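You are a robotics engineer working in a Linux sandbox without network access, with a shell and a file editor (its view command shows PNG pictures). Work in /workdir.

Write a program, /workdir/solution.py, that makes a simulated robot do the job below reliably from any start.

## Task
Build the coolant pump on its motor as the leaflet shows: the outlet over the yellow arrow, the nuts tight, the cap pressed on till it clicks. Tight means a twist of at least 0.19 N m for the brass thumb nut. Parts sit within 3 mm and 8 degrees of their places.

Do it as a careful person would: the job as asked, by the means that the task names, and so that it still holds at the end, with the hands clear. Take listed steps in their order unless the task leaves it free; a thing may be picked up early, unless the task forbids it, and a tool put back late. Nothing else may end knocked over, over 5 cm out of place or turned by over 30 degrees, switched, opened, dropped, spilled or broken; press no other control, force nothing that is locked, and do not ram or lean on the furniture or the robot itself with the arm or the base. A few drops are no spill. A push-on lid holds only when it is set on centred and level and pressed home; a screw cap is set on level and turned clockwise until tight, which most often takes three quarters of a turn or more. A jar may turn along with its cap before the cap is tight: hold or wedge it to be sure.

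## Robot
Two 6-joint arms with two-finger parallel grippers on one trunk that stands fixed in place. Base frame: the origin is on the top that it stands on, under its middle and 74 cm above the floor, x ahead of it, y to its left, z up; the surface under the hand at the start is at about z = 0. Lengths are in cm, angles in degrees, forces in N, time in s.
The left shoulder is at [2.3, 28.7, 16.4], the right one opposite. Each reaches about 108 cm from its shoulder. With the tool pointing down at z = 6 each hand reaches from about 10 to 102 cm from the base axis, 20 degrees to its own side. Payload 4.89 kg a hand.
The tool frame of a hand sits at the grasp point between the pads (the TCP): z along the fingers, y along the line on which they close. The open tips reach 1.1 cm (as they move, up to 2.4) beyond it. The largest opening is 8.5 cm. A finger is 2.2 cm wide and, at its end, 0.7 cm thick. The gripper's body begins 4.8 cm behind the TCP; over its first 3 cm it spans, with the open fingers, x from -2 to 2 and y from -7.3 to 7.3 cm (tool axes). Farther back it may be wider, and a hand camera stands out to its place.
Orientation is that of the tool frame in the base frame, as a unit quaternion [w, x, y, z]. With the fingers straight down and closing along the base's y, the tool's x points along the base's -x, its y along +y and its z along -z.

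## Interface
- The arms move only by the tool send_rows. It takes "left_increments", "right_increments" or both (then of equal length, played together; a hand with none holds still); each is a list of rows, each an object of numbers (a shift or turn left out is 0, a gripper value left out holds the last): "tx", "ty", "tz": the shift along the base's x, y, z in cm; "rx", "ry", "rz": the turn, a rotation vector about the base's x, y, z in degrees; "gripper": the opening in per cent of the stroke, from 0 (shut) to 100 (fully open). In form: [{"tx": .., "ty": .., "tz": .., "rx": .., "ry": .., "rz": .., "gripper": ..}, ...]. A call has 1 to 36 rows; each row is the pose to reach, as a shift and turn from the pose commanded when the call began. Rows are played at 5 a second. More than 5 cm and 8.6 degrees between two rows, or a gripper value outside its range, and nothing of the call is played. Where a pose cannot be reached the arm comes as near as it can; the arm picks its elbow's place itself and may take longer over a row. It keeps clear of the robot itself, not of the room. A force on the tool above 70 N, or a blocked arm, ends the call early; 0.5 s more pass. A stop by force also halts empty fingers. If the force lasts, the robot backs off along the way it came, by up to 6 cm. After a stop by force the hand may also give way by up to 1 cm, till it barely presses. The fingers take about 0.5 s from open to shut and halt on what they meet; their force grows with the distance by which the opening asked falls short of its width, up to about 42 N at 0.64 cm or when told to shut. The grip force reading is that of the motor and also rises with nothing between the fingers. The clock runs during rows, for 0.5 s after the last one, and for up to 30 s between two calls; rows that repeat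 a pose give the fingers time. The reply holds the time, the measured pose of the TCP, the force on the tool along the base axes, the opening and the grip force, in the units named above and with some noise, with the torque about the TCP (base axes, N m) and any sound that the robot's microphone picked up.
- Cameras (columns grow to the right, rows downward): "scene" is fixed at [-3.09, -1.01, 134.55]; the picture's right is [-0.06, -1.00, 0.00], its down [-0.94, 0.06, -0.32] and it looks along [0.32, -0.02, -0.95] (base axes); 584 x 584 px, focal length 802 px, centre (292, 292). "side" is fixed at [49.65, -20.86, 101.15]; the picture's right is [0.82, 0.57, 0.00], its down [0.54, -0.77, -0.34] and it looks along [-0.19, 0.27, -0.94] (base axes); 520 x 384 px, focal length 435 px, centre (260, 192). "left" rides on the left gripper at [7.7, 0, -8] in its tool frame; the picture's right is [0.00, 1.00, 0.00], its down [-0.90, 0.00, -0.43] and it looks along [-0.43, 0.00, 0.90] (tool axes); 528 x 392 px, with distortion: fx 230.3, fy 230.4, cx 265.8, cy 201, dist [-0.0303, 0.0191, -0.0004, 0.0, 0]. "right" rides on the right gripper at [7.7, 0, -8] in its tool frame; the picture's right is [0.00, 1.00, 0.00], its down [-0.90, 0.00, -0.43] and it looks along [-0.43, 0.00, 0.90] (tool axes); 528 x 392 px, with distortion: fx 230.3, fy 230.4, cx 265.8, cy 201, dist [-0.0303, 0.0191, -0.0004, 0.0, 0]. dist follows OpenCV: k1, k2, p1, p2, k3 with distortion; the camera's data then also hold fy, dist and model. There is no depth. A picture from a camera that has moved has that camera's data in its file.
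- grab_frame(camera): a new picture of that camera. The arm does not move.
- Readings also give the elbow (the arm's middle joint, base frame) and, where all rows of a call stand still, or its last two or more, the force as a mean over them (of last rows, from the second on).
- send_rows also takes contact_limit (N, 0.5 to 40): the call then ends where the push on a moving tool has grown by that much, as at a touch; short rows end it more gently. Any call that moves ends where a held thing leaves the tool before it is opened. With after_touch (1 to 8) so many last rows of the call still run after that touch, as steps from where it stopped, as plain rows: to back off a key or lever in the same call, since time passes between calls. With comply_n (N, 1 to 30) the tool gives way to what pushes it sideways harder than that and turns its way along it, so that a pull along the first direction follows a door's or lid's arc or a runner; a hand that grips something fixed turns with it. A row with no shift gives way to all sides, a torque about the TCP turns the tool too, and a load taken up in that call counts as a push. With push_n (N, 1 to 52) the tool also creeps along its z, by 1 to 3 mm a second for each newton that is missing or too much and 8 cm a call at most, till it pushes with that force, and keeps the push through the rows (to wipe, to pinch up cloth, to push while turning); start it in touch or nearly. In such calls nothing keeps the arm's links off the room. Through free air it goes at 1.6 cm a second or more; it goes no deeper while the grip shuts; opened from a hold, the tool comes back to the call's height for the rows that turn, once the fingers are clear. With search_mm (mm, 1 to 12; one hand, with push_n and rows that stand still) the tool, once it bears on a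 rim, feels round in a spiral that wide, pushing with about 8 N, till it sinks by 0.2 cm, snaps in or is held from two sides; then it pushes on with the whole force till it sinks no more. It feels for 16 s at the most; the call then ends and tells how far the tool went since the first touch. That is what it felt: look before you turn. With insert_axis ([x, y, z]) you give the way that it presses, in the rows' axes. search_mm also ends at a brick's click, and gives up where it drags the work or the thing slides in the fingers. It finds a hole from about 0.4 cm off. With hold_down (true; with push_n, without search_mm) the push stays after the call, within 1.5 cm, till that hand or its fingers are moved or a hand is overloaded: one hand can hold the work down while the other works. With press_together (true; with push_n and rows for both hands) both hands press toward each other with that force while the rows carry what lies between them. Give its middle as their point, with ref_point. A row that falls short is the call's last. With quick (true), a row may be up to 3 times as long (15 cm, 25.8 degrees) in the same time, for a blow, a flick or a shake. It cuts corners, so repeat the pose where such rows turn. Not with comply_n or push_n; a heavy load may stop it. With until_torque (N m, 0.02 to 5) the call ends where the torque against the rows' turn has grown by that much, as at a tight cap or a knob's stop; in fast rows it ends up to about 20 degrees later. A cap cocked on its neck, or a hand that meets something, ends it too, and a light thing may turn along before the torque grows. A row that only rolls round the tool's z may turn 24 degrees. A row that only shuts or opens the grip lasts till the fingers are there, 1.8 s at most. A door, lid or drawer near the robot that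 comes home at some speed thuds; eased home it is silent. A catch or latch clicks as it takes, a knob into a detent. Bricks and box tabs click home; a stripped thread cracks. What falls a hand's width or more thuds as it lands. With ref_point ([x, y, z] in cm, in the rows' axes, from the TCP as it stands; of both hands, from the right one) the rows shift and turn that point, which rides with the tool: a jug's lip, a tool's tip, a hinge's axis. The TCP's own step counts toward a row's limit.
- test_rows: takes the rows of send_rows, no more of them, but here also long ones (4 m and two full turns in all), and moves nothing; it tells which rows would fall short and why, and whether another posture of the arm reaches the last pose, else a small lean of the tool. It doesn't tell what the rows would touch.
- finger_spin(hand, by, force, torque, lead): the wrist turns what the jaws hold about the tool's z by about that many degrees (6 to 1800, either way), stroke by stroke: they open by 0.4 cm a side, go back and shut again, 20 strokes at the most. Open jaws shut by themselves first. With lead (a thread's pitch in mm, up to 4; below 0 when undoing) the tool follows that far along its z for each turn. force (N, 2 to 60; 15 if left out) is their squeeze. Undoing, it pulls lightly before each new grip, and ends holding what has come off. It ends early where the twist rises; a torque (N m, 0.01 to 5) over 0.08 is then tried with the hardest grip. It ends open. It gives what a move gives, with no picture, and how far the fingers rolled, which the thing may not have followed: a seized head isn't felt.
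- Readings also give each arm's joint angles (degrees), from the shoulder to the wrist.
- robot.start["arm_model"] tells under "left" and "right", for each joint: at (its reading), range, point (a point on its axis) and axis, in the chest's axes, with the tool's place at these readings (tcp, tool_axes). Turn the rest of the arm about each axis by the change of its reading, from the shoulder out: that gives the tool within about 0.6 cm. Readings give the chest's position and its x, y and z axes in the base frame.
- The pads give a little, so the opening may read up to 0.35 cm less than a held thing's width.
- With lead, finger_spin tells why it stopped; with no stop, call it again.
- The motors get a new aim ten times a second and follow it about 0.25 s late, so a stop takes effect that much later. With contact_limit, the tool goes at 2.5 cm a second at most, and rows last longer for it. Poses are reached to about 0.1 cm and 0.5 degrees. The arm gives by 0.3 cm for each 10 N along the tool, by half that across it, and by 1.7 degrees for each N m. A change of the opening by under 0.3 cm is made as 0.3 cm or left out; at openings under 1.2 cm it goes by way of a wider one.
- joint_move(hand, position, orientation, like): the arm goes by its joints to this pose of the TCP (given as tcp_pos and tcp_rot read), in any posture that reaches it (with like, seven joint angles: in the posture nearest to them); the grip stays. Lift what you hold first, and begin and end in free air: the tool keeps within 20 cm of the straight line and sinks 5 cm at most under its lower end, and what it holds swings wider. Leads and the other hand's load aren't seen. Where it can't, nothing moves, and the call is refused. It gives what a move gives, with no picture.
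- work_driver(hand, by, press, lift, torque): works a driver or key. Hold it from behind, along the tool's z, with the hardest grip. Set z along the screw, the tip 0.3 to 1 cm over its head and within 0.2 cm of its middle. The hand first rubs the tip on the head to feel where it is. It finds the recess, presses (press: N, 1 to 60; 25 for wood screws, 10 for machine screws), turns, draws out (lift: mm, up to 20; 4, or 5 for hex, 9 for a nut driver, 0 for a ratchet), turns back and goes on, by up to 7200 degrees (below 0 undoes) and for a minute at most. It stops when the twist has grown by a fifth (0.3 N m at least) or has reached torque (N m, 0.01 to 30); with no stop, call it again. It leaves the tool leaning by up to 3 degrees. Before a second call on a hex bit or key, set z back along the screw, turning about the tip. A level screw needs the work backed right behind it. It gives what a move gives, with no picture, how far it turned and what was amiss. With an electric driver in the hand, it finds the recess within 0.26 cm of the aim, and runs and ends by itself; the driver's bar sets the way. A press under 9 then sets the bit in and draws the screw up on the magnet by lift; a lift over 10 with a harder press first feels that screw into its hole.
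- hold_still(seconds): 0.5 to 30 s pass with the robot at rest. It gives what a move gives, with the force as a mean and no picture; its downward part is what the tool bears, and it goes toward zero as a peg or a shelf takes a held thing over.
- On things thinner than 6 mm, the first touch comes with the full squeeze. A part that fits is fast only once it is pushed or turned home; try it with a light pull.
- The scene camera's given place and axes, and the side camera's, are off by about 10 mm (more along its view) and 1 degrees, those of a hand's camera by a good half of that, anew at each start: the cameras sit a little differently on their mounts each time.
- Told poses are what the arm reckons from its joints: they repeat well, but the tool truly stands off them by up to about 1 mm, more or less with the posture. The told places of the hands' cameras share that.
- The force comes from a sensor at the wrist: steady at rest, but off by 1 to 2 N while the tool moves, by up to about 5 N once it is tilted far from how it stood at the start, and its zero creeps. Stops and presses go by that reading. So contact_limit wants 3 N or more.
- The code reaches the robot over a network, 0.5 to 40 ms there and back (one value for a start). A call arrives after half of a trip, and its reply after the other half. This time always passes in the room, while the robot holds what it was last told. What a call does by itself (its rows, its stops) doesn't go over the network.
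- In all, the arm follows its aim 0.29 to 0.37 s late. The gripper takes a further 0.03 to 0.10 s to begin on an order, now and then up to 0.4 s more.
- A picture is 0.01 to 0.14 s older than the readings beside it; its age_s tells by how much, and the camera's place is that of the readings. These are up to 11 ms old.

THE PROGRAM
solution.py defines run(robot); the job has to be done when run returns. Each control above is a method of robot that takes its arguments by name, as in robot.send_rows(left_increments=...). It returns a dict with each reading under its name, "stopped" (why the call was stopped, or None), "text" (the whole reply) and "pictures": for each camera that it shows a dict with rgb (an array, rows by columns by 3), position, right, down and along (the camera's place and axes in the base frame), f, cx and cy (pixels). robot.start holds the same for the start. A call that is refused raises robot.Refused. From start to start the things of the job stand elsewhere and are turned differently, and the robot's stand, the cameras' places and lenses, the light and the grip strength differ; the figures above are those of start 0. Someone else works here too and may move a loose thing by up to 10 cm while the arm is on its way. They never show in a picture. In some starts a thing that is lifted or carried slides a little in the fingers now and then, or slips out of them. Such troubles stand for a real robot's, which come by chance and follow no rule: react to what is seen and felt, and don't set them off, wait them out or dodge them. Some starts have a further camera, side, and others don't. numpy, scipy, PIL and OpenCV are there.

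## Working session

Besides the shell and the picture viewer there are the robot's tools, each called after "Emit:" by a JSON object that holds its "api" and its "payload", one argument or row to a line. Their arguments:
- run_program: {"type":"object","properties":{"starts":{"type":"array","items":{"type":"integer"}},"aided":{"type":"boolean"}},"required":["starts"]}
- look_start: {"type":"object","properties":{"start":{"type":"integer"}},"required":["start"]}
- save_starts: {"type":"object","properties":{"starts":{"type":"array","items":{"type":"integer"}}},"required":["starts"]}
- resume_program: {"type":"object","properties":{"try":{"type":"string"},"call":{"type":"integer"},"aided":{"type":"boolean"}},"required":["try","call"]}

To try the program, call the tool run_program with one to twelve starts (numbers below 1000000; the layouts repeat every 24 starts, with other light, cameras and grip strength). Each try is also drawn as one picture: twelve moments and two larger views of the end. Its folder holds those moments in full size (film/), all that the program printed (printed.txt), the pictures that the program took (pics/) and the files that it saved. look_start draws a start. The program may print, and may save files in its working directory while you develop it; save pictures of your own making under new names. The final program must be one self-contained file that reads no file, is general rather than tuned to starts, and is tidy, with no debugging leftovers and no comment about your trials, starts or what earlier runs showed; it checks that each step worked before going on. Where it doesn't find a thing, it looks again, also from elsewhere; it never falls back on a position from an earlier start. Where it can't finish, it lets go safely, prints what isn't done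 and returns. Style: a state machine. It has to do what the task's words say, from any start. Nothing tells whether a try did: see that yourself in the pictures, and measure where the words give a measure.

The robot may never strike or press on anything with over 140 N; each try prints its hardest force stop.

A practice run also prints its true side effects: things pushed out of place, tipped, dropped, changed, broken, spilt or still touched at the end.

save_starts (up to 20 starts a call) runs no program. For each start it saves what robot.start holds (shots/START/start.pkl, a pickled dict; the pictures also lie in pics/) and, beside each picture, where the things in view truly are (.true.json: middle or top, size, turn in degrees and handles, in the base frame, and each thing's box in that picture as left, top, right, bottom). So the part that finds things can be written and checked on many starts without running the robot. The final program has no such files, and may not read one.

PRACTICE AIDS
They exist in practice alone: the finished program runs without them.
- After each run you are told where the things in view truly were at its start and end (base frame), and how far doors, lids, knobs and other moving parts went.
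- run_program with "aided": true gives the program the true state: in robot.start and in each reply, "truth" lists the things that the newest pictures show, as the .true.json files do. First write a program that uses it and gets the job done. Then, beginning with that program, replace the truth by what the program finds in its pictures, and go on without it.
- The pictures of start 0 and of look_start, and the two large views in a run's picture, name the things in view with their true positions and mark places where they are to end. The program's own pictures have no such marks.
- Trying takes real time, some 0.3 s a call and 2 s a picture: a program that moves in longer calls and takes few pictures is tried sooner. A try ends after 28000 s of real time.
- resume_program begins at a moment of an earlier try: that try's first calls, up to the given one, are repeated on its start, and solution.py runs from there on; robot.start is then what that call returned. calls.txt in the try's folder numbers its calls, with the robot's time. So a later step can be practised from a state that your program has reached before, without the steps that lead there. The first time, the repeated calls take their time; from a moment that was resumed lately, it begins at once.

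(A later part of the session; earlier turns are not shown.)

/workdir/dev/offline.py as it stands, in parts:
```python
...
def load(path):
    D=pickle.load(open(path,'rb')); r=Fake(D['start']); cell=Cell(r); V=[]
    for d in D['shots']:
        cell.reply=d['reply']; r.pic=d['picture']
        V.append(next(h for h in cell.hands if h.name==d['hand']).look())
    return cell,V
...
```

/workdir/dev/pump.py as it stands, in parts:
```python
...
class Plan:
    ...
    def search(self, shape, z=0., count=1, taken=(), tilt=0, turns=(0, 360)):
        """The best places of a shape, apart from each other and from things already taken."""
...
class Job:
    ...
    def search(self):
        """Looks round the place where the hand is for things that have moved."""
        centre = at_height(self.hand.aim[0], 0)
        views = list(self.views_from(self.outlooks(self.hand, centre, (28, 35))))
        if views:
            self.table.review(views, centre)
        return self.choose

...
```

```bash
cd /workdir; awk '/STATE pick spindle/{f=1} /STATE pick impeller/{f=0} f' runs/049_start2/log.txt | cut -c1-200 | head -120
```

```text
 228  317.0 STATE pick spindle right real 537
 230  320.9    > r 10 {'tx': 13.87, 'ty': 22.12, 'tz': -10.83, 'rx': 6.31, 'ry': -1.94, 'rz': 3.73}  [32.97 30.39 12.35] F [-0.60 -0.40 -0.50] Tz -0.01 w 2.24 g 0.20 
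 231  320.9   look right
 231  320.9   fit BOARD 1v q 0.54 [32.96 26.62 0.00] moved [0.02 0.07 0.00] yaw -90.32 tilt 0.00 true 32.90 26.50 z[0.0, 2.2] yaw -91 tilt 0
 231  320.9   colour BOARD 0.94
 231  320.9   fit SPINDLE 1v q 0.91 [32.97 30.50 0.60] moved [-0.01 -0.12 0.00] yaw -90.33 tilt 0.00 true 33.00 30.50 z[0.6, 6.2] yaw -91 tilt 0
 232  321.8    > r 1 {'tx': 0.01, 'ty': -0.05}  [32.96 30.37 12.37] F [-0.50 -0.50 -0.10] Tz -0.01 w 2.24 g 0.00 
 233  324.4    > r 10 {'tz': -4.5} {'contact_limit': 8} [32.98 30.35 7.85] F [-0.40 -0.90 -0.20] Tz -0.02 w 2.24 g 0.20 
 234  324.4   look right
 234  324.4   fit SPINDLE 1v q 0.95 [32.98 30.47 0.60] moved [0.01 -0.03 0.00] yaw -90.33 tilt 0.00 true 33.00 30.50 z[0.6, 6.2] yaw -91 tilt 0
 235  325.4    > r 1 {}  [32.98 30.35 7.86] F [-0.50 -0.80 0.40] Tz -0.02 w 0.77 g 21.20 
 236  326.8    > r 4 {'tz': 5.0}  [32.95 30.32 12.85] F [-0.30 -0.70 -0.60] Tz 0.00 w 0.77 g 20.80 
 236  326.8 STATE place spindle right real 553
 237  326.8   look right
 237  326.8   fit SPINDLE 1v q 0.66 [33.03 30.76 6.05] moved [-0.05 -0.05 0.00] yaw 74.46 tilt 4.50 true 33.00 30.40 z[5.6, 11.2] yaw -91 tilt 0
 239  329.8    > r 11 {'tx': -13.82, 'ty': -22.04, 'tz': 13.94, 'rx': -4.31, 'ry': 1.25, 'rz': -3.89}  [19.16 8.27 26.83] F [-0.20 -0.30 -0.50] Tz 0.00 w 0.77 g 20.80 
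 240  329.8   look right
 240  329.8   fit PUMP 1v q 0.56 [19.07 8.26 0.00] moved [0.02 0.03 0.00] yaw 10.93 tilt 0.00 true 19.14 8.17 z[0.0, 17.8] yaw 11 tilt 0
 240  329.8   colour PUMP 0.98
 240  329.8   fit SPINDLE 1v q 0.48 [19.16 8.24 20.02] moved [0.02 0.05 0.00] yaw 70.80 tilt 0.35 true 19.10 8.00 z[19.5, 25.2] yaw -94 tilt 5
 241  330.7    > r 1 {'tx': 0.01, 'ty': -0.03, 'rx': 0.06, 'ry': 0.07, 'rz': 0.16}  [19.15 8.27 26.83] F [-0.30 -0.50 -0.30] Tz 0.00 w 0.77 g 21.00 
 242  333.7    > r 12 {'tz': -5.5} {'contact_limit': 6} [19.16 8.25 21.30] F [0.20 -0.40 -0.80] Tz -0.01 w 0.77 g 20.40 
 243  333.7   look right
 243  333.7   fit PUMP 1v q 0.55 [19.08 8.25 0.00] moved [0.00 -0.02 0.00] yaw 11.03 tilt 0.00 true 19.14 8.17 z[0.0, 17.8] yaw 11 tilt 0
 243  333.7   colour PUMP 0.99
 243  333.7   fit SPINDLE 1v q 0.63 [19.08 8.18 14.49] moved [-0.02 -0.06 0.00] yaw 70.83 tilt 0.47 true 19.10 8.00 z[14.0, 19.6] yaw -94 tilt 5
 244  334.7    > r 1 {'tx': -0.01, 'ty': 0.05, 'rx': -0.04, 'ry': -0.3, 'rz': 0.1}  [19.17 8.26 21.32] F [-0.20 -0.40 -0.30] Tz -0.02 w 0.77 g 20.30 
 245  335.5    > r 1 {'tz': -0.4} {'contact_limit': 6} [19.12 8.27 20.88] F [-0.20 -0.10 -0.10] Tz -0.01 w 0.77 g 20.60 
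 246  336.3    > r 1 {}  [19.12 8.26 20.89] F [-0.10 -0.10 -0.10] Tz 0.00 w 0.77 g 20.50 
 247  337.1    > r 1 {'tx': -0.01, 'ty': 0.07, 'tz': 0.02}  [19.18 8.34 20.88] F [-0.20 -0.20 -0.30] Tz 0.00 w 0.77 g 20.50 
 248  337.9    > r 1 {'tx': -0.07, 'ty': -0.01, 'tz': 0.03}  [19.08 8.40 20.98] F [-0.30 -0.20 -0.40] Tz -0.01 w 0.77 g 21.00 
 249  341.1    > r 15 {'tz': -4.3} {'contact_limit': 6.0} [19.11 8.39 17.95] F [-0.40 -0.50 0.00] Tz -0.02 w 0.77 g 21.00 stopped in row 13 (right hand): the force on the tool change
 250  341.9    > r 1 {'tx': 0.09, 'tz': 0.03}  [19.12 8.40 17.95] F [-0.20 -0.50 -0.40] Tz -0.01 w 0.77 g 20.80 
 251  343.0    > r 5 {'tz': -1.32} {'contact_limit': 6.0} [19.19 8.41 17.93] F [0.00 -0.20 -0.10] Tz 0.00 w 0.77 g 21.00 stopped in row 3 (right hand): the force on the tool changed
 252  343.8    > r 1 {'tx': 0.08, 'ty': 0.02, 'tz': 0.03}  [19.19 8.40 17.93] F [-0.20 0.00 -0.20] Tz 0.00 w 0.77 g 21.10 
 253  345.0    > r 3 {'tz': 2.95}  [19.17 8.40 20.87] F [-0.30 -0.30 -0.70] Tz -0.01 w 0.77 g 20.60 
 254  345.8    > r 1 {'tx': -0.02, 'ty': -0.05}  [19.17 8.40 20.86] F [-0.30 -0.20 -0.70] Tz -0.02 w 0.77 g 20.90 
 255  346.6    > r 1 {'ty': -0.04, 'tz': 0.05}  [19.19 8.37 20.98] F [-0.30 -0.30 -0.80] Tz -0.04 w 0.77 g 20.60 
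 256  349.9    > r 15 {'tz': -4.3} {'contact_limit': 6.0} [19.25 8.35 17.90] F [-0.10 0.30 0.60] Tz 0.00 w 0.77 g 20.70 stopped in row 14 (right hand): the force on the tool change
 257  350.6    > r 1 {'tx': 0.09, 'ty': 0.02, 'tz': 0.03}  [19.25 8.35 17.90] F [0.00 -0.20 0.20] Tz 0.00 w 0.77 g 21.00 
 258  351.8    > r 5 {'tz': -1.27} {'contact_limit': 6.0} [19.30 8.30 17.88] F [-0.30 -0.20 -0.40] Tz -0.03 w 0.77 g 20.40 stopped in row 3 (right hand): the force on the tool changed
 259  352.6    > r 1 {'tx': 0.05, 'ty': -0.05, 'tz': 0.03}  [19.31 8.33 17.91] F [-0.20 -0.20 -0.80] Tz -0.02 w 0.77 g 21.00 
 260  354.0    > r 4 {'tz': 3.0}  [19.37 8.29 20.94] F [-0.30 -0.10 -1.10] Tz -0.02 w 0.77 g 20.90 
 261  354.8    > r 1 {'tx': -0.26, 'ty': 0.05}  [19.08 8.32 20.91] F [0.10 -0.20 -1.00] Tz -0.03 w 0.77 g 20.70 
 262  355.6    > r 1 {'tx': -0.04, 'ty': 0.03}  [19.09 8.32 20.90] F [-0.10 -0.20 -0.70] Tz -0.04 w 0.77 g 21.00 
 263  356.4    > r 1 {'tx': -0.05, 'ty': 0.03, 'tz': 0.01}  [18.97 8.36 20.92] F [-0.10 -0.20 -0.80] Tz -0.02 w 0.77 g 20.30 
 264  359.7    > r 15 {'tz': -4.26} {'contact_limit': 6.0} [19.00 8.38 17.87] F [0.00 -0.80 -0.30] Tz -0.01 w 0.77 g 20.70 stopped in row 14 (right hand): the force on the tool change
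 265  360.5    > r 1 {'tx': 0.06, 'ty': -0.02, 'tz': 0.03}  [19.00 8.39 17.87] F [-0.40 -0.70 -0.60] Tz -0.01 w 0.77 g 21.20 
 266  361.6    > r 5 {'tz': -1.24} {'contact_limit': 6.0} [19.08 8.40 17.82] F [0.10 -0.40 -0.10] Tz -0.02 w 0.77 g 20.70 stopped in row 3 (right hand): the force on the tool changed
 267  362.4    > r 1 {'tx': 0.08, 'ty': 0.02, 'tz': 0.03}  [19.16 8.36 17.94] F [-0.20 -0.40 -0.20] Tz -0.02 w 0.77 g 20.20 
 268  363.8    > r 4 {'tz': 3.06}  [19.17 8.38 20.91] F [-0.30 -0.40 -0.80] Tz -0.04 w 0.77 g 20.80 
 269  364.6    > r 1 {'tx': 0.06, 'ty': -0.13}  [19.23 8.21 21.01] F [-0.40 -0.30 -0.80] Tz -0.01 w 0.77 g 20.40 
 270  365.4    > r 1 {'tx': -0.09, 'ty': 0.06, 'tz': -0.1}  [19.13 8.28 20.89] F [0.00 -0.60 -0.70] Tz 0.00 w 0.77 g 20.50 
 271  368.5    > r 14 {'tz': -4.15} {'contact_limit': 6.0} [19.12 8.32 17.76] F [0.00 0.40 -0.60] Tz -0.01 w 0.77 g 21.30 stopped in row 13 (right hand): the force on the tool change
 272  369.3    > r 1 {'tx': 0.06, 'ty': -0.02, 'tz': 0.03}  [19.16 8.28 17.87] F [0.00 0.20 -0.80] Tz -0.04 w 0.77 g 20.70 
 273  370.5    > r 4 {'tz': -1.13} {'contact_limit': 6.0} [19.19 8.33 17.71] F [0.00 0.80 -0.80] Tz 0.00 w 0.77 g 20.70 stopped in row 3 (right hand): the force on the tool changed
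 274  371.3    > r 1 {'tx': 0.07, 'ty': 0.01, 'tz': 0.03}  [19.25 8.32 17.74] F [-0.20 0.60 -1.00] Tz -0.02 w 0.77 g 20.70 
 275  372.4    > r 4 {'tz': -1.08} {'contact_limit': 6.0} [19.25 8.31 17.73] F [0.00 0.50 0.20] Tz -0.01 w 0.77 g 21.10 stopped in row 3 (right hand): the force on the tool changed
 276  373.2    > r 1 {'tx': 0.06, 'ty': -0.02, 'tz': 0.03}  [19.26 8.33 17.74] F [0.10 -0.10 -0.70] Tz -0.01 w 0.77 g 20.70 
 277  374.6    > r 4 {'tz': 3.15}  [19.26 8.30 20.86] F [0.00 0.10 -1.10] Tz -0.04 w 0.77 g 20.70 
 278  375.4    > r 1 {'tx': -0.13, 'ty': 0.09}  [19.18 8.32 20.85] F [-0.20 -0.30 -0.90] Tz -0.02 w 0.77 g 20.80 
 279  376.2    > r 1 {'tx': -0.06, 'ty': 0.08, 'tz': 0.06}  [19.12 8.46 20.93] F [-0.20 -0.30 -0.60] Tz -0.02 w 0.77 g 20.60 
 280  377.0    > r 1 {'ty': -0.06, 'tz': -0.02}  [19.08 8.36 20.94] F [-0.50 -0.30 -0.90] Tz -0.01 w 0.77 g 20.40 
 281  380.3    > r 15 {'tz': -4.29} {'contact_limit': 6.0} [19.13 8.40 17.74] F [-0.20 1.00 -0.60] Tz -0.01 w 0.77 g 20.20 stopped in row 14 (right hand): the force on the tool change
 282  381.1    > r 1 {'tx': 0.08, 'ty': -0.02, 'tz': 0.03}  [19.20 8.39 17.79] F [-0.20 0.20 -0.60] Tz -0.01 w 0.77 g 21.10 
 283  382.3    > r 4 {'tz': -1.11} {'contact_limit': 6.0} [19.20 8.42 17.63] F [0.00 1.40 0.10] Tz -0.02 w 0.77 g 20.60 stopped in row 3 (right hand): the force on the tool changed
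 284  383.1    > r 1 {'tx': 0.07, 'ty': 0.02, 'tz': 0.03}  [19.28 8.39 17.63] F [-0.40 0.80 -0.40] Tz -0.01 w 0.77 g 21.00 
 285  384.3    > r 4 {'tz': -1.0} {'contact_limit': 6.0} [19.31 8.44 17.61] F [0.00 0.70 -0.60] Tz 0.00 w 0.77 g 21.20 stopped in row 3 (right hand): the force on the tool changed
 286  385.1    > r 1 {'tx': 0.11, 'ty': 0.02, 'tz': 0.03}  [19.38 8.41 17.62] F [-0.50 0.50 -0.60] Tz -0.01 w 0.77 g 20.80 
 287  386.5    > r 4 {'tz': 3.27}  [19.40 8.40 20.95] F [-0.10 0.00 -0.80] Tz -0.03 w 0.77 g 20.70 
 288  387.3    > r 1 {'tx': -0.31, 'ty': -0.2}  [19.09 8.21 20.95] F [0.60 -0.30 -0.80] Tz -0.01 w 0.77 g 20.90 
 289  388.1    > r 1 {'tx': -0.09, 'ty': 0.03, 'tz': -0.04}  [19.00 8.25 20.94] F [0.10 -0.40 -0.80] Tz 0.00 w 0.77 g 20.60 
 290  389.8    > r 15 {'tz': -4.21} {'contact_limit': 6.0} [19.02 8.30 19.91] F [0.30 1.00 0.80] Tz -0.03 w 0.77 g 20.60 stopped in row 6 (right hand): the force on the tool changed
 291  390.6    > r 1 {'tx': 0.12, 'ty': 0.02, 'tz': 0.03}  [19.10 8.23 19.91] F [-0.20 0.10 0.40] Tz -0.01 w 0.77 g 20.80 
 292  391.8    > r 11 {'tz': -3.28} {'contact_limit': 6.0} [19.14 8.30 19.87] F [-0.30 0.10 -0.10] Tz -0.02 w 0.77 g 20.70 stopped in row 3 (right hand): the force on the tool changed
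 293  392.6    > r 1 {'tx': 0.12, 'tz': 0.03}  [19.24 8.26 19.97] F [-0.40 -0.10 -0.50] Tz -0.01 w 0.77 g 20.30 
 294  393.6    > r 2 {'tz': 1.01}  [19.21 8.25 21.00] F [0.10 -0.10 -1.00] Tz -0.01 w 0.77 g 20.50 
 295  394.4    > r 1 {'tx': 0.11, 'ty': 0.02}  [19.34 8.30 20.96] F [0.10 -0.40 -0.70] Tz -0.02 w 0.77 g 21.20 
 296  395.2    > r 1 {'tx': -0.09, 'ty': 0.02, 'tz': -0.05}  [19.27 8.34 20.85] F [0.00 -0.40 -0.50] Tz -0.03 w 0.77 g 20.60 
 297  397.0    > r 15 {'tz': -4.2} {'contact_limit': 6.0} [19.26 8.34 19.82] F [0.30 1.00 0.80] Tz -0.02 w 0.77 g 21.00 stopped in row 7 (right hand): the force on the tool changed
 298  397.8    > r 1 {'tx': 0.11, 'tz': 0.03}  [19.35 8.30 19.86] F [-0.50 0.00 -0.20] Tz -0.02 w 0.77 g 20.60 
 299  398.9    > r 11 {'tz': -3.19} {'contact_limit': 6.0} [19.36 8.34 19.82] F [0.00 0.70 0.50] Tz -0.01 w 0.77 g 20.50 stopped in row 3 (right hand): the force on the tool changed
 300  399.7    > r 1 {'tx': 0.1, 'tz': 0.03}  [19.44 8.31 19.80] F [-0.80 0.00 0.30] Tz -0.03 w 0.77 g 20.40 
 301  400.7    > r 2 {'tz': 1.06}  [19.45 8.29 20.92] F [-0.10 -0.50 -1.10] Tz -0.01 w 0.77 g 20.80 
 302  401.5    > r 1 {'tx': -0.35, 'ty': 0.09}  [19.11 8.36 20.91] F [0.30 -0.20 -0.60] Tz -0.02 w 0.77 g 20.60 
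 303  402.3    > r 1 {'tx': -0.1, 'ty': 0.07}  [18.97 8.49 20.89] F [0.30 -0.60 -0.70] Tz -0.04 w 0.77 g 21.00 
 304  403.1    > r 1 {'tx': 0.04, 'ty': -0.06, 'tz': 0.02}  [19.04 8.35 20.90] F [0.20 -0.30 -0.70] Tz -0.03 w 0.77 g 21.00 
 305  405.0    > r 15 {'tz': -4.27} {'contact_limit': 6.0} [19.07 8.46 19.76] F [-0.10 0.00 -0.40] Tz -0.03 w 0.77 g 20.50 stopped in row 7 (right hand): the force on the tool changed
 306  405.8    > r 1 {'tx': 0.12, 'ty': 0.01, 'tz': 0.03}  [19.17 8.40 19.87] F [0.10 -0.20 -0.40] Tz -0.02 w 0.77 g 21.10 
 307  406.9    > r 11 {'tz': -3.13} {'contact_limit': 6.0} [19.20 8.50 19.68] F [0.40 1.30 0.20] Tz -0.01 w 0.77 g 21.10 stopped in row 3 (right hand): the force on the tool changed
 308  407.8    > r 1 {'tx': 0.13, 'ty': 0.04, 'tz': 0.03}  [19.29 8.43 19.71] F [-0.20 0.30 -0.10] Tz -0.04 w 0.77 g 20.40 
 309  408.9    > r 11 {'tz': -3.05} {'contact_limit': 6.0} [19.31 8.54 19.66] F [0.20 0.60 -0.40] Tz 0.01 w 0.77 g 20.90 stopped in row 3 (right hand): the force on the tool changed
 310  409.7    > r 1 {'tx': 0.11, 'ty': 0.04, 'tz': 0.03}  [19.42 8.49 19.68] F [-0.30 0.60 -0.50] Tz -0.01 w 0.77 g 20.90 
 311  410.7    > r 2 {'tz': 1.22}  [19.42 8.47 20.89] F [-0.20 -0.40 -0.80] Tz -0.04 w 0.77 g 20.80 
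 312  411.5    > r 1 {'tx': -0.2, 'ty': -0.35}  [19.17 8.16 20.90] F [-0.10 -0.10 -0.50] Tz -0.03 w 0.77 g 20.90 
 313  412.3    > r 1 {'tx': -0.06, 'ty': 0.03, 'tz': 0.01}  [19.18 8.15 20.89] F [-0.10 -0.20 -0.60] Tz -0.02 w 0.77 g 20.60 
 314  413.1    > r 1 {'tx': -0.07, 'ty': 0.04, 'tz': 0.02}  [19.12 8.21 20.88] F [-0.40 -0.30 -0.60] Tz -0.01 w 0.77 g 20.70 
 315  414.8    > r 15 {'tz': -4.28} {'contact_limit': 6.0} [19.12 8.23 20.00] F [-0.40 -0.20 -0.40] Tz -0.02 w 0.77 g 20.90 stopped in row 6 (right hand): the force on the tool changed
 316  415.6    > r 1 {'tx': 0.15, 'ty': -0.03, 'tz': 0.03}  [19.22 8.22 20.02] F [-0.30 -0.10 -0.80] Tz -0.02 w 0.77 g 20.30 
 317  418.6    > r 12 {'tz': -3.37} {'contact_limit': 6.0} [19.22 8.21 16.86] F [-0.30 0.00 4.30] Tz -0.03 w 0.77 g 21.20 
 318  420.0    > r 1 {'gripper': 18.47}  [19.21 8.20 16.86] F [-0.10 -0.40 -0.10] Tz -0.03 w 1.61 g 0.10 
 319  421.4    > r 4 {'tz': 6.54}  [19.23 8.19 23.26] F [-0.10 -0.30 -0.80] Tz 0.00 w 1.61 g 0.10 
 319  421.4 STATE check spindle right real 775
 320  421.4   look right
 320  421.4   fit PUMP 1v q 0.44 [19.09 8.32 0.00] moved [0.01 0.07 0.00] yaw 10.62 tilt 0.00 true 19.14 8.17 z[0.0, 17.8] yaw 11 tilt 0
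 320  421.4   colour PUMP 1.00
 320  421.4   search PUMP 0.70@19.3,8.3/0
 320  421.4   fit PUMP 1v q 0.45 [19.09 8.33 0.00] moved [-0.16 0.05 0.00] yaw 10.48 tilt 0.00 true 19.14 8.17 z[0.0, 17.8] yaw 11 tilt 0
 320  421.4   colour PUMP 1.00
 320  421.4   fit SPINDLE 1v q 0.69 [19.08 8.31 9.87] moved [-0.00 -0.01 -0.03] yaw 10.61 tilt 0.23 true 19.20 8.60 z[9.9, 15.6] yaw 67 tilt 173
 320  421.4   note seat [-0.01 -0.01 -0.03]
 320  421.4 STATE choose spindle right real 777
 320  421.4 STATE pick lower thrust ring right real 777
 322  425.9    > r 11 {'tx': 15.93, 'ty': 17.88, 'tz': -12.7, 'rx': -0.03, 'ry': 0.42, 'rz': -41.33}  [35.17 26.11 10.55] F [-0.20 -0.50 -0.30] Tz -0.03 w 3.18 g 0.10 
 323  425.9   look right
 323  425.9   fit BOARD 1v q 0.39 [32.96 26.53 0.00] moved [0.01 -0.09 0.00] yaw -90.47 tilt 0.00 true 32.90 26.50 z[0.0, 2.2] yaw -91 tilt 0
 323  425.9   colour BOARD 0.93
 323  425.9   fit RING 1v q 0.66 [35.13 25.98 1.40] moved [0.07 -0.03 0.00] yaw -90.47 tilt 0.00 true 35.10 26.00 z[1.4, 1.9] yaw -91 tilt 0
 324  426.9    > r 1 {'tx': 0.07, 'ty': -0.12}  [35.22 25.94 10.56] F [-0.30 -0.10 0.00] Tz -0.02 w 3.18 g 0.10 
 325  430.2    > r 14 {'tz': -6.66} {'contact_limit': 8} [35.23 25.96 3.90] F [-0.20 -0.50 -0.10] Tz -0.02 w 3.18 g 0.10 
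```

```bash
cd /workdir; sed -n 1505,1543p runs/049_start0/log.txt | cut -c1-190; grep -n "SPINDLE" runs/049_start2/log.txt | tail -3 | cut -c1-200; cat > tmp/vsheet.py <<'EOF'
import sys,pickle,cv2,numpy as np
run,out=sys.argv[1],sys.argv[2]; T=[]
for k in sys.argv[3:]:
    d=pickle.load(open(f'/workdir/runs/{run}/views/{int(k):04d}.pkl','rb')); im=d['rgb'][100:320,160:380,::-1]
    im=cv2.resize(np.ascontiguousarray(im),None,fx=2.2,fy=2.2,interpolation=cv2.INTER_CUBIC); cv2.putText(im,k,(4,18),cv2.FONT_HERSHEY_SIMPLEX,.6,(0,0,255),2); T.append(im)
while len(T)%3: T.append(T[0]*0)
cv2.imwrite(out,np.vstack([np.hstack(T[i:i+3]) for i in range(0,len(T),3)]))
EOF
ls runs/049_start2/views | sed -n 38,60p | tr '\n' ' '
```

```text
 838  989.2    > l 1 {'tz': 0.02}  [39.43 -25.62 21.12] F [-1.60 -1.90 -0.30] Tz -0.03 w 2.44 g 41.70 
 839  990.1    > l 1 {'tx': 0.28, 'ty': -0.08}  [39.69 -25.66 21.17] F [-2.50 -0.80 -1.40] Tz -0.01 w 2.44 g 42.00 
 840  991.0    > l 1 {'tx': 0.05, 'ty': -0.01, 'tz': 0.01}  [39.74 -25.70 21.17] F [-2.60 -1.00 -0.50] Tz 0.00 w 2.44 g 41.60 
 841  992.2    > l 6 {'tz': -1.51} {'contact_limit': 6.0} [39.74 -25.81 21.15] F [-2.00 -1.40 -0.10] Tz 0.00 w 2.44 g 41.60 stopped in row 3 (left hand): the force on the tool changed 
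 842  993.0    > l 1 {'tx': -0.06, 'ty': -0.13, 'tz': 0.03}  [39.69 -25.81 21.14] F [-2.10 -1.10 0.10] Tz 0.00 w 2.44 g 41.60 
 843  993.9    > l 1 {}  [39.69 -25.82 21.14] F [-2.20 -1.10 0.50] Tz 0.01 w 2.44 g 41.80 
 844  994.7    > l 1 {'tx': -0.06, 'ty': 0.39}  [39.69 -25.41 21.21] F [-1.50 -1.70 -0.60] Tz -0.02 w 2.44 g 41.70 
 845  995.8    > l 5 {'tz': -1.5} {'contact_limit': 6.0} [39.57 -25.42 21.16] F [-2.20 -1.40 -1.40] Tz 0.02 w 2.41 g 41.90 stopped in row 3 (left hand): the force on the tool changed 
 846  996.7    > l 1 {'tx': -0.11, 'tz': 0.03}  [39.60 -25.40 21.17] F [-2.10 -1.30 -2.00] Tz 0.00 w 2.41 g 41.90 
 847  997.5    > l 1 {'tz': -0.01}  [39.60 -25.41 21.17] F [-1.70 -1.20 -2.20] Tz -0.01 w 2.41 g 41.90 
 848  998.4    > l 1 {'tx': -0.01, 'ty': -0.23}  [39.57 -25.62 21.12] F [-0.90 -0.50 -3.90] Tz 0.01 w 2.41 g 42.40 
 849  999.6    > l 5 {'tz': -1.5} {'contact_limit': 6.0} [39.48 -25.70 21.04] F [-2.00 -1.70 -0.20] Tz -0.01 w 2.41 g 41.80 stopped in row 3 (left hand): the force on the tool changed 
 850 1000.4    > l 1 {'tx': -0.08, 'ty': -0.05, 'tz': 0.03}  [39.45 -25.74 21.03] F [-1.90 -1.70 -0.60] Tz 0.01 w 2.41 g 41.80 
 851 1001.3    > l 1 {'tz': 0.11}  [39.42 -25.62 21.07] F [-0.80 -1.00 -4.50] Tz 0.00 w 2.41 g 41.80 
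 852 1002.1    > l 1 {'tx': 0.32, 'ty': 0.14}  [39.72 -25.54 21.14] F [-2.20 -0.80 -2.70] Tz 0.00 w 2.41 g 41.80 
 853 1003.0    > l 1 {'tx': 0.08, 'ty': -0.02, 'tz': 0.04}  [39.86 -25.56 21.17] F [-2.80 -0.90 -2.80] Tz -0.01 w 2.41 g 42.60 
 854 1003.8    > l 1 {'tx': -0.06, 'tz': 0.01}  [39.82 -25.56 21.16] F [-2.00 -0.70 -3.20] Tz 0.00 w 2.41 g 41.60 
 855 1005.1    > l 6 {'tz': -1.54} {'contact_limit': 6.0} [39.72 -25.65 21.14] F [-2.20 -1.80 -0.10] Tz -0.02 w 2.41 g 41.90 stopped in row 4 (left hand): the force on the tool changed 
 856 1005.9    > l 1 {'tx': -0.1, 'ty': -0.07, 'tz': 0.03}  [39.73 -25.64 21.14] F [-2.30 -1.60 -0.30] Tz -0.02 w 2.41 g 42.70 
 857 1006.8    > l 1 {'tz': 0.01}  [39.73 -25.65 21.14] F [-2.40 -1.40 -0.10] Tz -0.03 w 2.41 g 42.00 
 857 1006.8 SETBACK the thumb nut 3 does not go in | true 39.60 -25.50 z[18.3, 19.9] yaw -30 tilt 1
 857 1006.8 STATE recover thumb nut 3 left real 2486
 858 1007.9    > l 2 {'tz': 2.02}  [39.72 -25.63 23.08] F [0.40 0.10 -18.20] Tz -0.02 w 2.38 g 41.70 
 858 1007.9 STATE search thumb nut 3 left real 2499
 860 1008.7    > l 10 {'tz': 4.8, 'rx': 0.77, 'ry': -0.5, 'rz': 70.0}  [39.76 -25.64 23.33] F [0.20 -1.00 0.80] Tz 0.02 w 0.00 g 33.90 stopped in row 2 (left hand): the held thing left the t
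 860 1008.7 TEXT time_s: 1008.7 | left_tcp_pos: [39.76, -25.64, 23.33] | left_tcp_rot: [0.0, 0.84, 0.543, -0.007] | left_ft_force: [0.2, -1.0, 0.8] | left_ft_torque: [0.12, 0.05, 0.02] | lef
 860 1008.7 SETBACK stopped in row 2 (left hand): the held thing left the tool; the commanded pose is now the measured one | true 39.60 -25.50 z[18.3, 19.9] yaw -30 tilt 1
 860 1008.7 STATE recover thumb nut 3 left real 2513
 861 1009.8    > l 1 {'gripper': 15.29}  [39.76 -25.63 23.31] F [-0.20 0.00 0.60] Tz 0.00 w 1.29 g 0.00 
 861 1009.8 STATE check thumb nut 3 left real 2525
 862 1009.8   look left
 862 1009.8   fit PUMP 1v q 0.03 [43.52 -22.96 0.00] moved [0.03 -0.07 0.00] yaw -84.66 tilt 0.00 true 38.50 -27.40 z[0.0, 17.8] yaw -65 tilt 0
 862 1009.8   search PUMP 0.35@38.7,-27.5/0
 862 1009.8   fit PUMP 1v q 0.49 [38.60 -27.44 0.00] moved [-0.12 0.07 0.00] yaw -65.29 tilt 0.00 true 38.50 -27.40 z[0.0, 17.8] yaw -65 tilt 0
 862 1009.8   colour PUMP 0.83
 862 1009.8   fit NUT 1v q 0.59 [36.00 -31.11 16.71] moved [-0.00 0.00 0.01] yaw -65.29 tilt 0.02 true 36.00 -31.10 z[16.7, 18.2] yaw -45 tilt 0
 862 1009.8   colour NUT 0.87
 862 1009.8   note seat [-0.00 -0.00 0.01]
 862 1009.8 STATE choose thumb nut 3 left real 2528
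423: 240  329.8   fit SPINDLE 1v q 0.48 [19.16 8.24 20.02] moved [0.02 0.05 0.00] yaw 70.80 tilt 0.35 true 19.10 8.00 z[19.5, 25.2] yaw -94 tilt 5
429: 243  333.7   fit SPINDLE 1v q 0.63 [19.08 8.18 14.49] moved [-0.02 -0.06 0.00] yaw 70.83 tilt 0.47 true 19.10 8.00 z[14.0, 19.6] yaw -94 tilt 5
513: 320  421.4   fit SPINDLE 1v q 0.69 [19.08 8.31 9.87] moved [-0.00 -0.01 -0.03] yaw 10.61 tilt 0.23 true 19.20 8.60 z[9.9, 15.6] yaw 67 tilt 173
0158.pkl 0162.pkl 0166.pkl 0170.pkl 0174.pkl 0178.pkl 0182.pkl 0186.pkl 0190.pkl 0194.pkl 0198.pkl 0201.pkl 0204.pkl 0207.pkl 0210.pkl 0213.pkl 0216.pkl 0219.pkl 0228.pkl 0231.pkl 0234.pkl 0237.pkl 0240.pkl 
```

```bash
cd /workdir; grep -n " look " runs/049_start2/log.txt | awk '{print $2}' | awk '$1>=234 && $1<=380' | tr '\n' ' '; python3 tmp/vsheet.py 049_start2 tmp/v2.png 237 240 243 320 $(grep " look " runs/049_start2/log.txt | awk '$1>330 && $1<=380{print $1}' | sed -n 2,6p); grep -n "true" runs/049_start2/log.txt | grep "RING\|IMPELLER" | awk '$2>325' | head -14 | cut -c1-200; awk '/STATE pick thumb nut 3/{f=1} f' runs/049_start0/log.txt | head -60 | cut -c1-170
```

```text
234 237 240 243 320 323 326 332 335 338 525: 326  430.2   fit RING 1v q 0.59 [35.17 26.01 1.40] moved [0.05 0.02 0.00] yaw -90.47 tilt 0.00 true 35.10 26.00 z[1.4, 1.9] yaw -91 tilt 0
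534: 332  435.3   fit RING 1v q 0.52 [35.10 26.03 6.50] moved [-0.04 0.03 -0.00] yaw 29.54 tilt 0.23 true 35.10 26.00 z[6.5, 7.0] yaw -90 tilt 0
542: 335  438.3   fit RING 1v q 0.50 [19.18 8.22 20.08] moved [0.01 0.01 -0.00] yaw 10.52 tilt 0.20 true 19.20 8.10 z[20.0, 20.6] yaw -109 tilt 0
551: 338  442.0   fit RING 1v q 0.45 [19.23 8.27 16.37] moved [0.01 0.02 -0.00] yaw 11.04 tilt 0.20 true 19.20 8.20 z[16.3, 16.9] yaw -108 tilt 0
628: 411  510.5   fit RING 1v q 0.37 [19.11 8.33 10.62] moved [-0.02 0.02 -0.03] yaw 11.36 tilt 0.04 true 18.50 7.50 z[10.3, 12.7] yaw -34 tilt 103
635: 414  515.1   fit IMPELLER 1v q 0.82 [23.23 29.47 0.00] moved [0.04 0.06 0.00] yaw 0.00 tilt 0.00 true 23.20 29.40 z[0.0, 3.0] yaw -63 tilt 0
639: 417  519.2   fit IMPELLER 1v q 0.66 [23.23 29.44 0.00] moved [-0.01 -0.03 0.00] yaw 0.00 tilt 0.00 true 23.20 29.40 z[0.0, 3.0] yaw -63 tilt 0
647: 423  524.1   fit IMPELLER 1v q 0.40 [23.38 29.49 5.31] moved [-0.02 -0.01 -0.00] yaw 14.90 tilt 5.72 true 23.20 29.40 z[5.0, 8.0] yaw -62 tilt 0
648: 423  524.1   fit IMPELLER 1v q 0.27 [23.92 29.68 5.49] moved [0.01 0.04 0.19] yaw 14.94 tilt 14.11 true 23.20 29.40 z[5.0, 8.0] yaw -62 tilt 0
649: 423  524.1   fit IMPELLER 1v q 0.27 [23.64 29.63 5.40] moved [-0.06 0.05 0.12] yaw 14.86 tilt 5.56 true 23.20 29.40 z[5.0, 8.0] yaw -62 tilt 0
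650: 423  524.1   fit IMPELLER 1v q 0.26 [23.45 29.61 5.44] moved [-0.04 0.09 0.16] yaw 14.86 tilt 2.53 true 23.20 29.40 z[5.0, 8.0] yaw -62 tilt 0
651: 423  524.1   fit IMPELLER 1v q 0.30 [23.90 29.59 4.94] moved [-0.01 -0.05 -0.06] yaw 15.03 tilt 12.02 true 23.20 29.40 z[5.0, 8.0] yaw -62 tilt 0
652: 423  524.1   fit IMPELLER 1v q 0.50 [23.43 29.52 5.00] moved [-0.26 -0.06 0.02] yaw 14.88 tilt 4.69 true 23.20 29.40 z[5.0, 8.0] yaw -62 tilt 0
653: 423  524.1   fit IMPELLER 1v q 0.19 [23.49 29.57 5.05] moved [0.01 0.04 0.08] yaw 14.88 tilt 1.11 true 23.20 29.40 z[5.0, 8.0] yaw -62 tilt 0
 674  828.5 STATE pick thumb nut 3 left real 1732
 675  831.5    > l 3 {'rx': 0.3, 'ry': -0.04, 'rz': 56.7}  [43.26 -18.32 23.18] F [0.40 -0.30 -0.10] Tz 0.01 w 3.27 g 0.10 
 677  834.5    > l 11 {'tx': -11.62, 'ty': -3.26, 'tz': -12.7, 'rx': -2.65, 'ry': -1.81, 'rz': -0.13}  [31.65 -21.58 10.47] F [0.60 0.00 0.50] Tz 0.02 w 3.89 g 0.00 
 678  834.5   look left
 678  834.5   fit NUT 1v q 0.69 [31.75 -21.69 0.00] moved [0.05 -0.05 0.00] yaw -0.00 tilt 0.00 true 31.70 -21.70 z[0.0, 1.5] yaw 28 tilt 0
 679  835.4    > l 1 {'tx': 0.05, 'ty': -0.05}  [31.74 -21.57 10.46] F [0.60 0.00 0.10] Tz 0.01 w 3.89 g 0.10 
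 680  839.0    > l 15 {'tz': -7.26} {'contact_limit': 8} [31.75 -21.60 3.19] F [0.40 0.30 0.20] Tz 0.01 w 3.89 g 0.00 
 681  839.0   look left
 681  839.0   fit NUT 1v q 0.69 [31.76 -21.67 0.00] moved [0.01 0.02 0.00] yaw 0.00 tilt 0.00 true 31.70 -21.70 z[0.0, 1.5] yaw 28 tilt 0
 682  840.1    > l 1 {}  [31.74 -21.60 3.21] F [0.80 0.20 0.00] Tz 0.02 w 2.48 g 41.50 
 683  841.6    > l 4 {'tz': 5.0}  [31.74 -21.59 8.20] F [0.40 -0.10 -1.00] Tz -0.01 w 2.48 g 42.40 
 683  841.6 STATE place thumb nut 3 left real 1752
 684  841.6   look left
 684  841.6   fit NUT 1v q 0.50 [31.74 -21.57 5.24] moved [-0.06 0.13 -0.00] yaw -59.85 tilt 2.93 true 31.70 -21.60 z[5.0, 6.5] yaw 28 tilt 0
 686  844.4    > l 10 {'tx': 8.24, 'ty': -3.87, 'tz': 14.71, 'rx': 2.52, 'ry': 1.8, 'rz': 3.73}  [40.00 -25.47 22.95] F [0.00 -0.20 -0.10] Tz 0.00 w 2.48 g 41.90 
 687  844.4   look left
 687  844.4   fit PUMP 1v q 0.47 [43.60 -22.80 0.00] moved [0.01 0.03 0.00] yaw -86.42 tilt 0.00 true 43.51 -22.83 z[0.0, 17.8] yaw -87 tilt 0
 687  844.4   colour PUMP 0.88
 687  844.4   search PUMP 0.40@43.6,-22.8/0
 687  844.4   fit PUMP 1v q 0.47 [43.60 -22.80 0.00] moved [-0.02 0.00 0.00] yaw -86.42 tilt 0.00 true 43.51 -22.83 z[0.0, 17.8] yaw -87 tilt 0
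 687  844.4   colour PUMP 0.88
 687  844.4   fit NUT 1v q 0.54 [39.92 -25.32 19.99] moved [-0.00 0.00 -0.00] yaw -56.26 tilt 0.26 true 40.00 -25.40 z[19.7, 21.3] yaw 32 tilt 3
 688  846.4    > l 1 {'tx': -0.01, 'ty': 0.05, 'rx': -0.18, 'ry': -0.21, 'rz': -0.15}  [39.98 -25.44 22.96] F [0.40 -0.10 -0.10] Tz 0.00 w 2.48 g 41.50 
 689  847.6    > l 3 {'tz': -1.4} {'contact_limit': 6} [39.98 -25.45 21.55] F [0.00 0.10 0.30] Tz 0.03 w 2.48 g 42.00 
 690  847.6   look left
 690  847.6   fit PUMP 1v q 0.45 [43.62 -22.82 0.00] moved [0.01 -0.02 0.00] yaw -86.35 tilt 0.00 true 43.51 -22.83 z[0.0, 17.8] yaw -87 tilt 0
 690  847.6   colour PUMP 0.85
 690  847.6   search PUMP 0.35@43.5,-22.8/0
 690  847.6   fit PUMP 1v q 0.45 [43.62 -22.82 0.00] moved [0.14 -0.05 0.00] yaw -86.36 tilt 0.00 true 43.51 -22.83 z[0.0, 17.8] yaw -87 tilt 0
 690  847.6   colour PUMP 0.85
 690  847.6   fit NUT 1v q 0.52 [39.89 -25.30 18.59] moved [-0.01 0.00 -0.00] yaw -56.28 tilt 0.51 true 39.90 -25.40 z[18.3, 19.9] yaw 32 tilt 3
 691  849.7    > l 1 {'tx': 0.02, 'ty': -0.02, 'rx': -0.17, 'ry': -0.27, 'rz': 0.07}  [39.97 -25.44 21.53] F [0.40 -0.30 0.50] Tz 0.02 w 2.48 g 41.40 
 692  850.5    > l 1 {'tz': -0.4} {'contact_limit': 6} [39.97 -25.44 21.13] F [0.40 0.10 0.10] Tz 0.03 w 2.48 g 41.50 
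 693  851.4    > l 1 {}  [39.96 -25.43 21.12] F [0.50 0.20 0.00] Tz 0.04 w 2.48 g 41.50 
 694  852.6    > l 5 {'tz': -1.5} {'contact_limit': 6.0} [39.92 -25.42 20.86] F [0.10 -0.30 -0.70] Tz -0.01 w 2.48 g 41.80 stopped in row 4 (left hand): the force on the 
 695  853.5    > l 1 {'tx': -0.02, 'ty': 0.03, 'tz': 0.03}  [39.92 -25.41 20.86] F [0.10 -0.20 -0.90] Tz -0.02 w 2.48 g 42.20 
 696  855.3    > l 5 {'tz': -1.23} {'contact_limit': 6.0} [39.88 -25.44 19.92] F [-1.30 -1.60 0.60] Tz 0.05 w 2.48 g 41.80 stopped in row 5 (left hand): the force on the 
 697  856.1    > l 1 {'tx': -0.04, 'ty': -0.02, 'tz': 0.03}  [39.89 -25.44 19.92] F [-3.50 0.20 1.20] Tz 0.05 w 2.48 g 41.70 
 698  857.0    > l 1 {'tz': -0.29} {'contact_limit': 6.0} [39.88 -25.45 19.92] F [-1.70 0.40 4.60] Tz 0.05 w 2.48 g 42.30 
 699  857.8    > l 1 {'ty': -0.01, 'tz': 0.29}  [39.89 -25.45 19.92] F [-3.50 0.50 1.30] Tz 0.06 w 2.48 g 41.90 
 700  858.9    > l 2 {'tz': 1.21}  [39.97 -25.45 21.20] F [-0.10 0.40 -0.80] Tz 0.00 w 2.48 g 41.10 
 701  859.7    > l 1 {'tx': 0.05, 'ty': -0.07}  [39.98 -25.55 21.17] F [0.40 0.00 -0.50] Tz 0.00 w 2.48 g 42.30 
 702  860.6    > l 1 {'tx': -0.05, 'ty': 0.03, 'tz': -0.01}  [39.98 -25.55 21.17] F [0.40 0.20 -0.20] Tz 0.00 w 2.48 g 42.10 
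 703  861.4    > l 1 {'tx': -0.05, 'ty': 0.03, 'tz': -0.01}  [39.88 -25.45 21.16] F [0.50 0.10 -0.50] Tz 0.01 w 2.48 g 41.90 
 704  863.1    > l 5 {'tz': -1.48} {'contact_limit': 6.0} [39.85 -25.46 19.90] F [-0.10 0.90 4.80] Tz 0.03 w 2.48 g 41.20 
 705  863.9    > l 1 {'tx': 0.01, 'tz': 0.27}  [39.85 -25.46 19.90] F [0.70 0.10 1.00] Tz 0.04 w 2.48 g 41.90 
 706  864.8    > l 1 {'tz': -0.27} {'contact_limit': 6.0} [39.85 -25.46 19.90] F [0.10 0.60 4.60] Tz 0.05 w 2.48 g 42.00 
 707  865.6    > l 1 {'tz': 0.27}  [39.85 -25.46 19.90] F [0.70 0.00 0.90] Tz 0.05 w 2.48 g 41.90 
 708  866.7    > l 2 {'tz': 1.23}  [39.86 -25.45 21.18] F [0.10 0.10 -0.70] Tz 0.02 w 2.48 g 42.10 
 709  867.5    > l 1 {'tx': 0.15, 'ty': 0.05}  [40.05 -25.47 21.17] F [-0.10 -0.10 -0.50] Tz 0.01 w 2.48 g 41.50 
 710  868.4    > l 1 {'tx': -0.05, 'ty': 0.06, 'tz': -0.01}  [39.98 -25.35 21.12] F [0.30 0.00 -0.40] Tz -0.01 w 2.48 g 41.60 
 711  869.2    > l 1 {'tx': 0.02, 'ty': -0.06, 'tz': 0.04}  [39.96 -25.44 21.21] F [-0.10 -0.70 -0.30] Tz -0.01 w 2.48 g 42.30 
 712  870.6    > l 6 {'tz': -1.53} {'contact_limit': 6.0} [39.99 -25.43 20.93] F [-1.80 0.30 1.70] Tz 0.01 w 2.48 g 42.10 stopped in row 4 (left hand): the force on the t
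 713  871.5    > l 1 {'tx': 0.02, 'ty': -0.03, 'tz': 0.03}  [40.03 -25.44 20.97] F [-2.80 -0.10 1.90] Tz 0.00 w 2.48 g 41.80 
 714  872.6    > l 5 {'tz': -1.3} {'contact_limit': 6.0} [40.00 -25.44 20.93] F [-0.20 -0.50 0.60] Tz 0.02 w 2.48 g 41.80 stopped in row 3 (left hand): the force on the t
 715  873.5    > l 1 {'tx': 0.01, 'ty': -0.01, 'tz': 0.03}  [40.03 -25.45 20.95] F [-2.50 -0.30 1.20] Tz 0.01 w 2.48 g 41.80 
 716  874.3    > l 1 {'tz': 0.2}  [40.05 -25.43 21.16] F [0.10 0.00 0.00] Tz -0.01 w 2.48 g 41.70 
 717  875.2    > l 1 {'tx': -0.13, 'ty': -0.01}  [39.94 -25.47 21.16] F [0.00 0.00 -0.20] Tz 0.00 w 2.48 g 41.60 
 718  876.0    > l 1 {'tx': -0.07, 'ty': 0.02}  [39.81 -25.44 21.16] F [0.30 -0.30 -0.10] Tz -0.01 w 2.48 g 41.90 
 719  876.9    > l 1 {'tx': 0.06, 'ty': -0.01}  [39.95 -25.45 21.15] F [-0.20 -0.10 0.00] Tz 0.00 w 2.48 g 42.20 
```

View /workdir/tmp/v2.png

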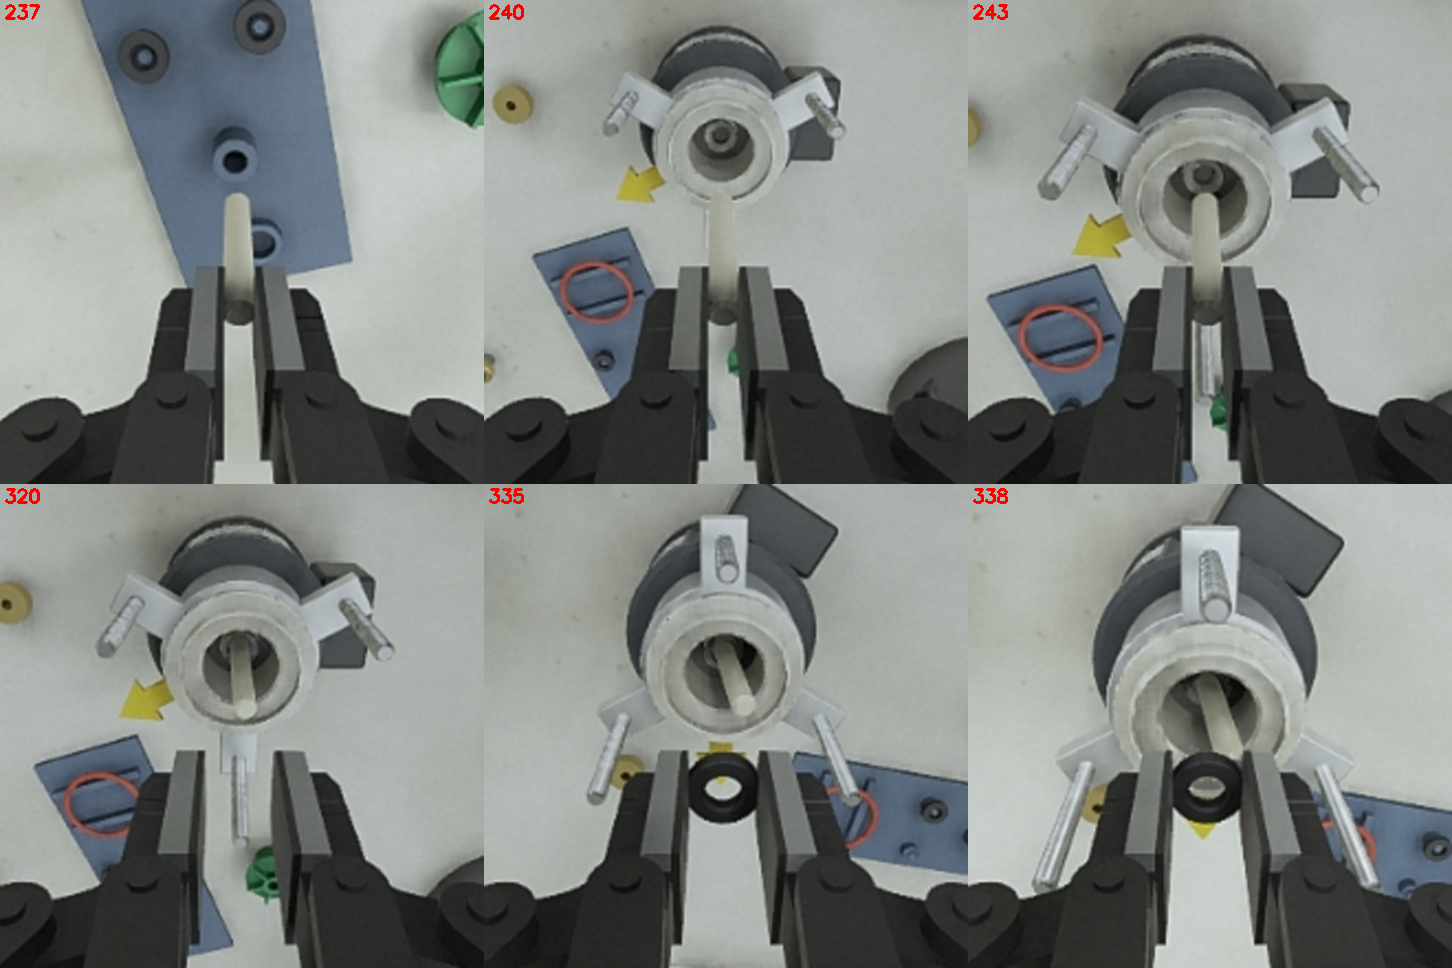

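```bash
cd /workdir; cat > tmp/pokes.py <<'EOF'
import glob,re,numpy as np,collections
by=collections.defaultdict(list)
for f in sorted(glob.glob('/workdir/runs/0[34]*/log.txt')):
    run=f.split('/')[-2]
    if not 30<=int(run[:3])<49: continue
    state=None
    for l in open(f):
        w=l.split()
        if len(w)>3 and w[2]=='STATE':
            if state=='place': by[part.rstrip(' 123')].append((lifts,stops,w[3]=='check',run))
            state=w[3]; part=' '.join(w[4:-3]); lifts=stops=0; ins=False
        elif state=='place' and '>' in w[:4]:
            if "'contact_limit': 6.0" in l:
                ins=True; stops+='stopped' in l
            elif ins:
                m=re.search(r"'tz': ([\d.]+)",l)
                if 'gripper' in l: ins=False
                elif m and float(m[1])>0.03 and last_low and re.search(r"> \w [2-9]",l): lifts+=1
            last_low=True
for p,v in by.items():
    print(p,len(v),'lifts',sorted(collections.Counter(x[0] for x in v).items()),'stops',sorted(collections.Counter(x[1] for x in v).items()))
    print('     ',[(x[3],x[0],x[1],x[2]) for x in v if x[1]>2])
EOF
python3 tmp/pokes.py
```

```text
rear casing 46 lifts [(0, 46)] stops [(0, 39), (1, 7)]
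      []
spindle 48 lifts [(0, 48)] stops [(0, 42), (1, 6)]
      []
lower thrust ring 47 lifts [(0, 47)] stops [(0, 47)]
      []
impeller 46 lifts [(0, 46)] stops [(0, 43), (1, 2), (3, 1)]
      [('036_start81', 0, 3, True)]
upper thrust ring 45 lifts [(0, 45)] stops [(0, 38), (1, 3), (2, 4)]
      []
seal 45 lifts [(0, 45)] stops [(0, 45)]
      []
front casing 51 lifts [(0, 51)] stops [(0, 31), (1, 15), (2, 2), (22, 3)]
      [('035_start64', 0, 22, False), ('035_start64', 0, 22, False), ('035_start64', 0, 22, False)]
thumb nut 134 lifts [(0, 133), (1, 1)] stops [(0, 99), (1, 23), (2, 9), (5, 1), (8, 1), (9, 1)]
      [('034_start52', 0, 5, True), ('035_start63', 0, 9, True), ('036_start81', 1, 8, True)]
strainer 42 lifts [(0, 42)] stops [(0, 26), (1, 11), (2, 2), (3, 1), (4, 1), (9, 1)]
      [('032_start46', 0, 3, True), ('035_start62', 0, 4, True), ('041_start17', 0, 9, True)]
cap 45 lifts [(0, 44), (1, 1)] stops [(0, 41), (1, 2), (2, 1), (3, 1)]
      [('034_start52', 1, 3, True)]
```

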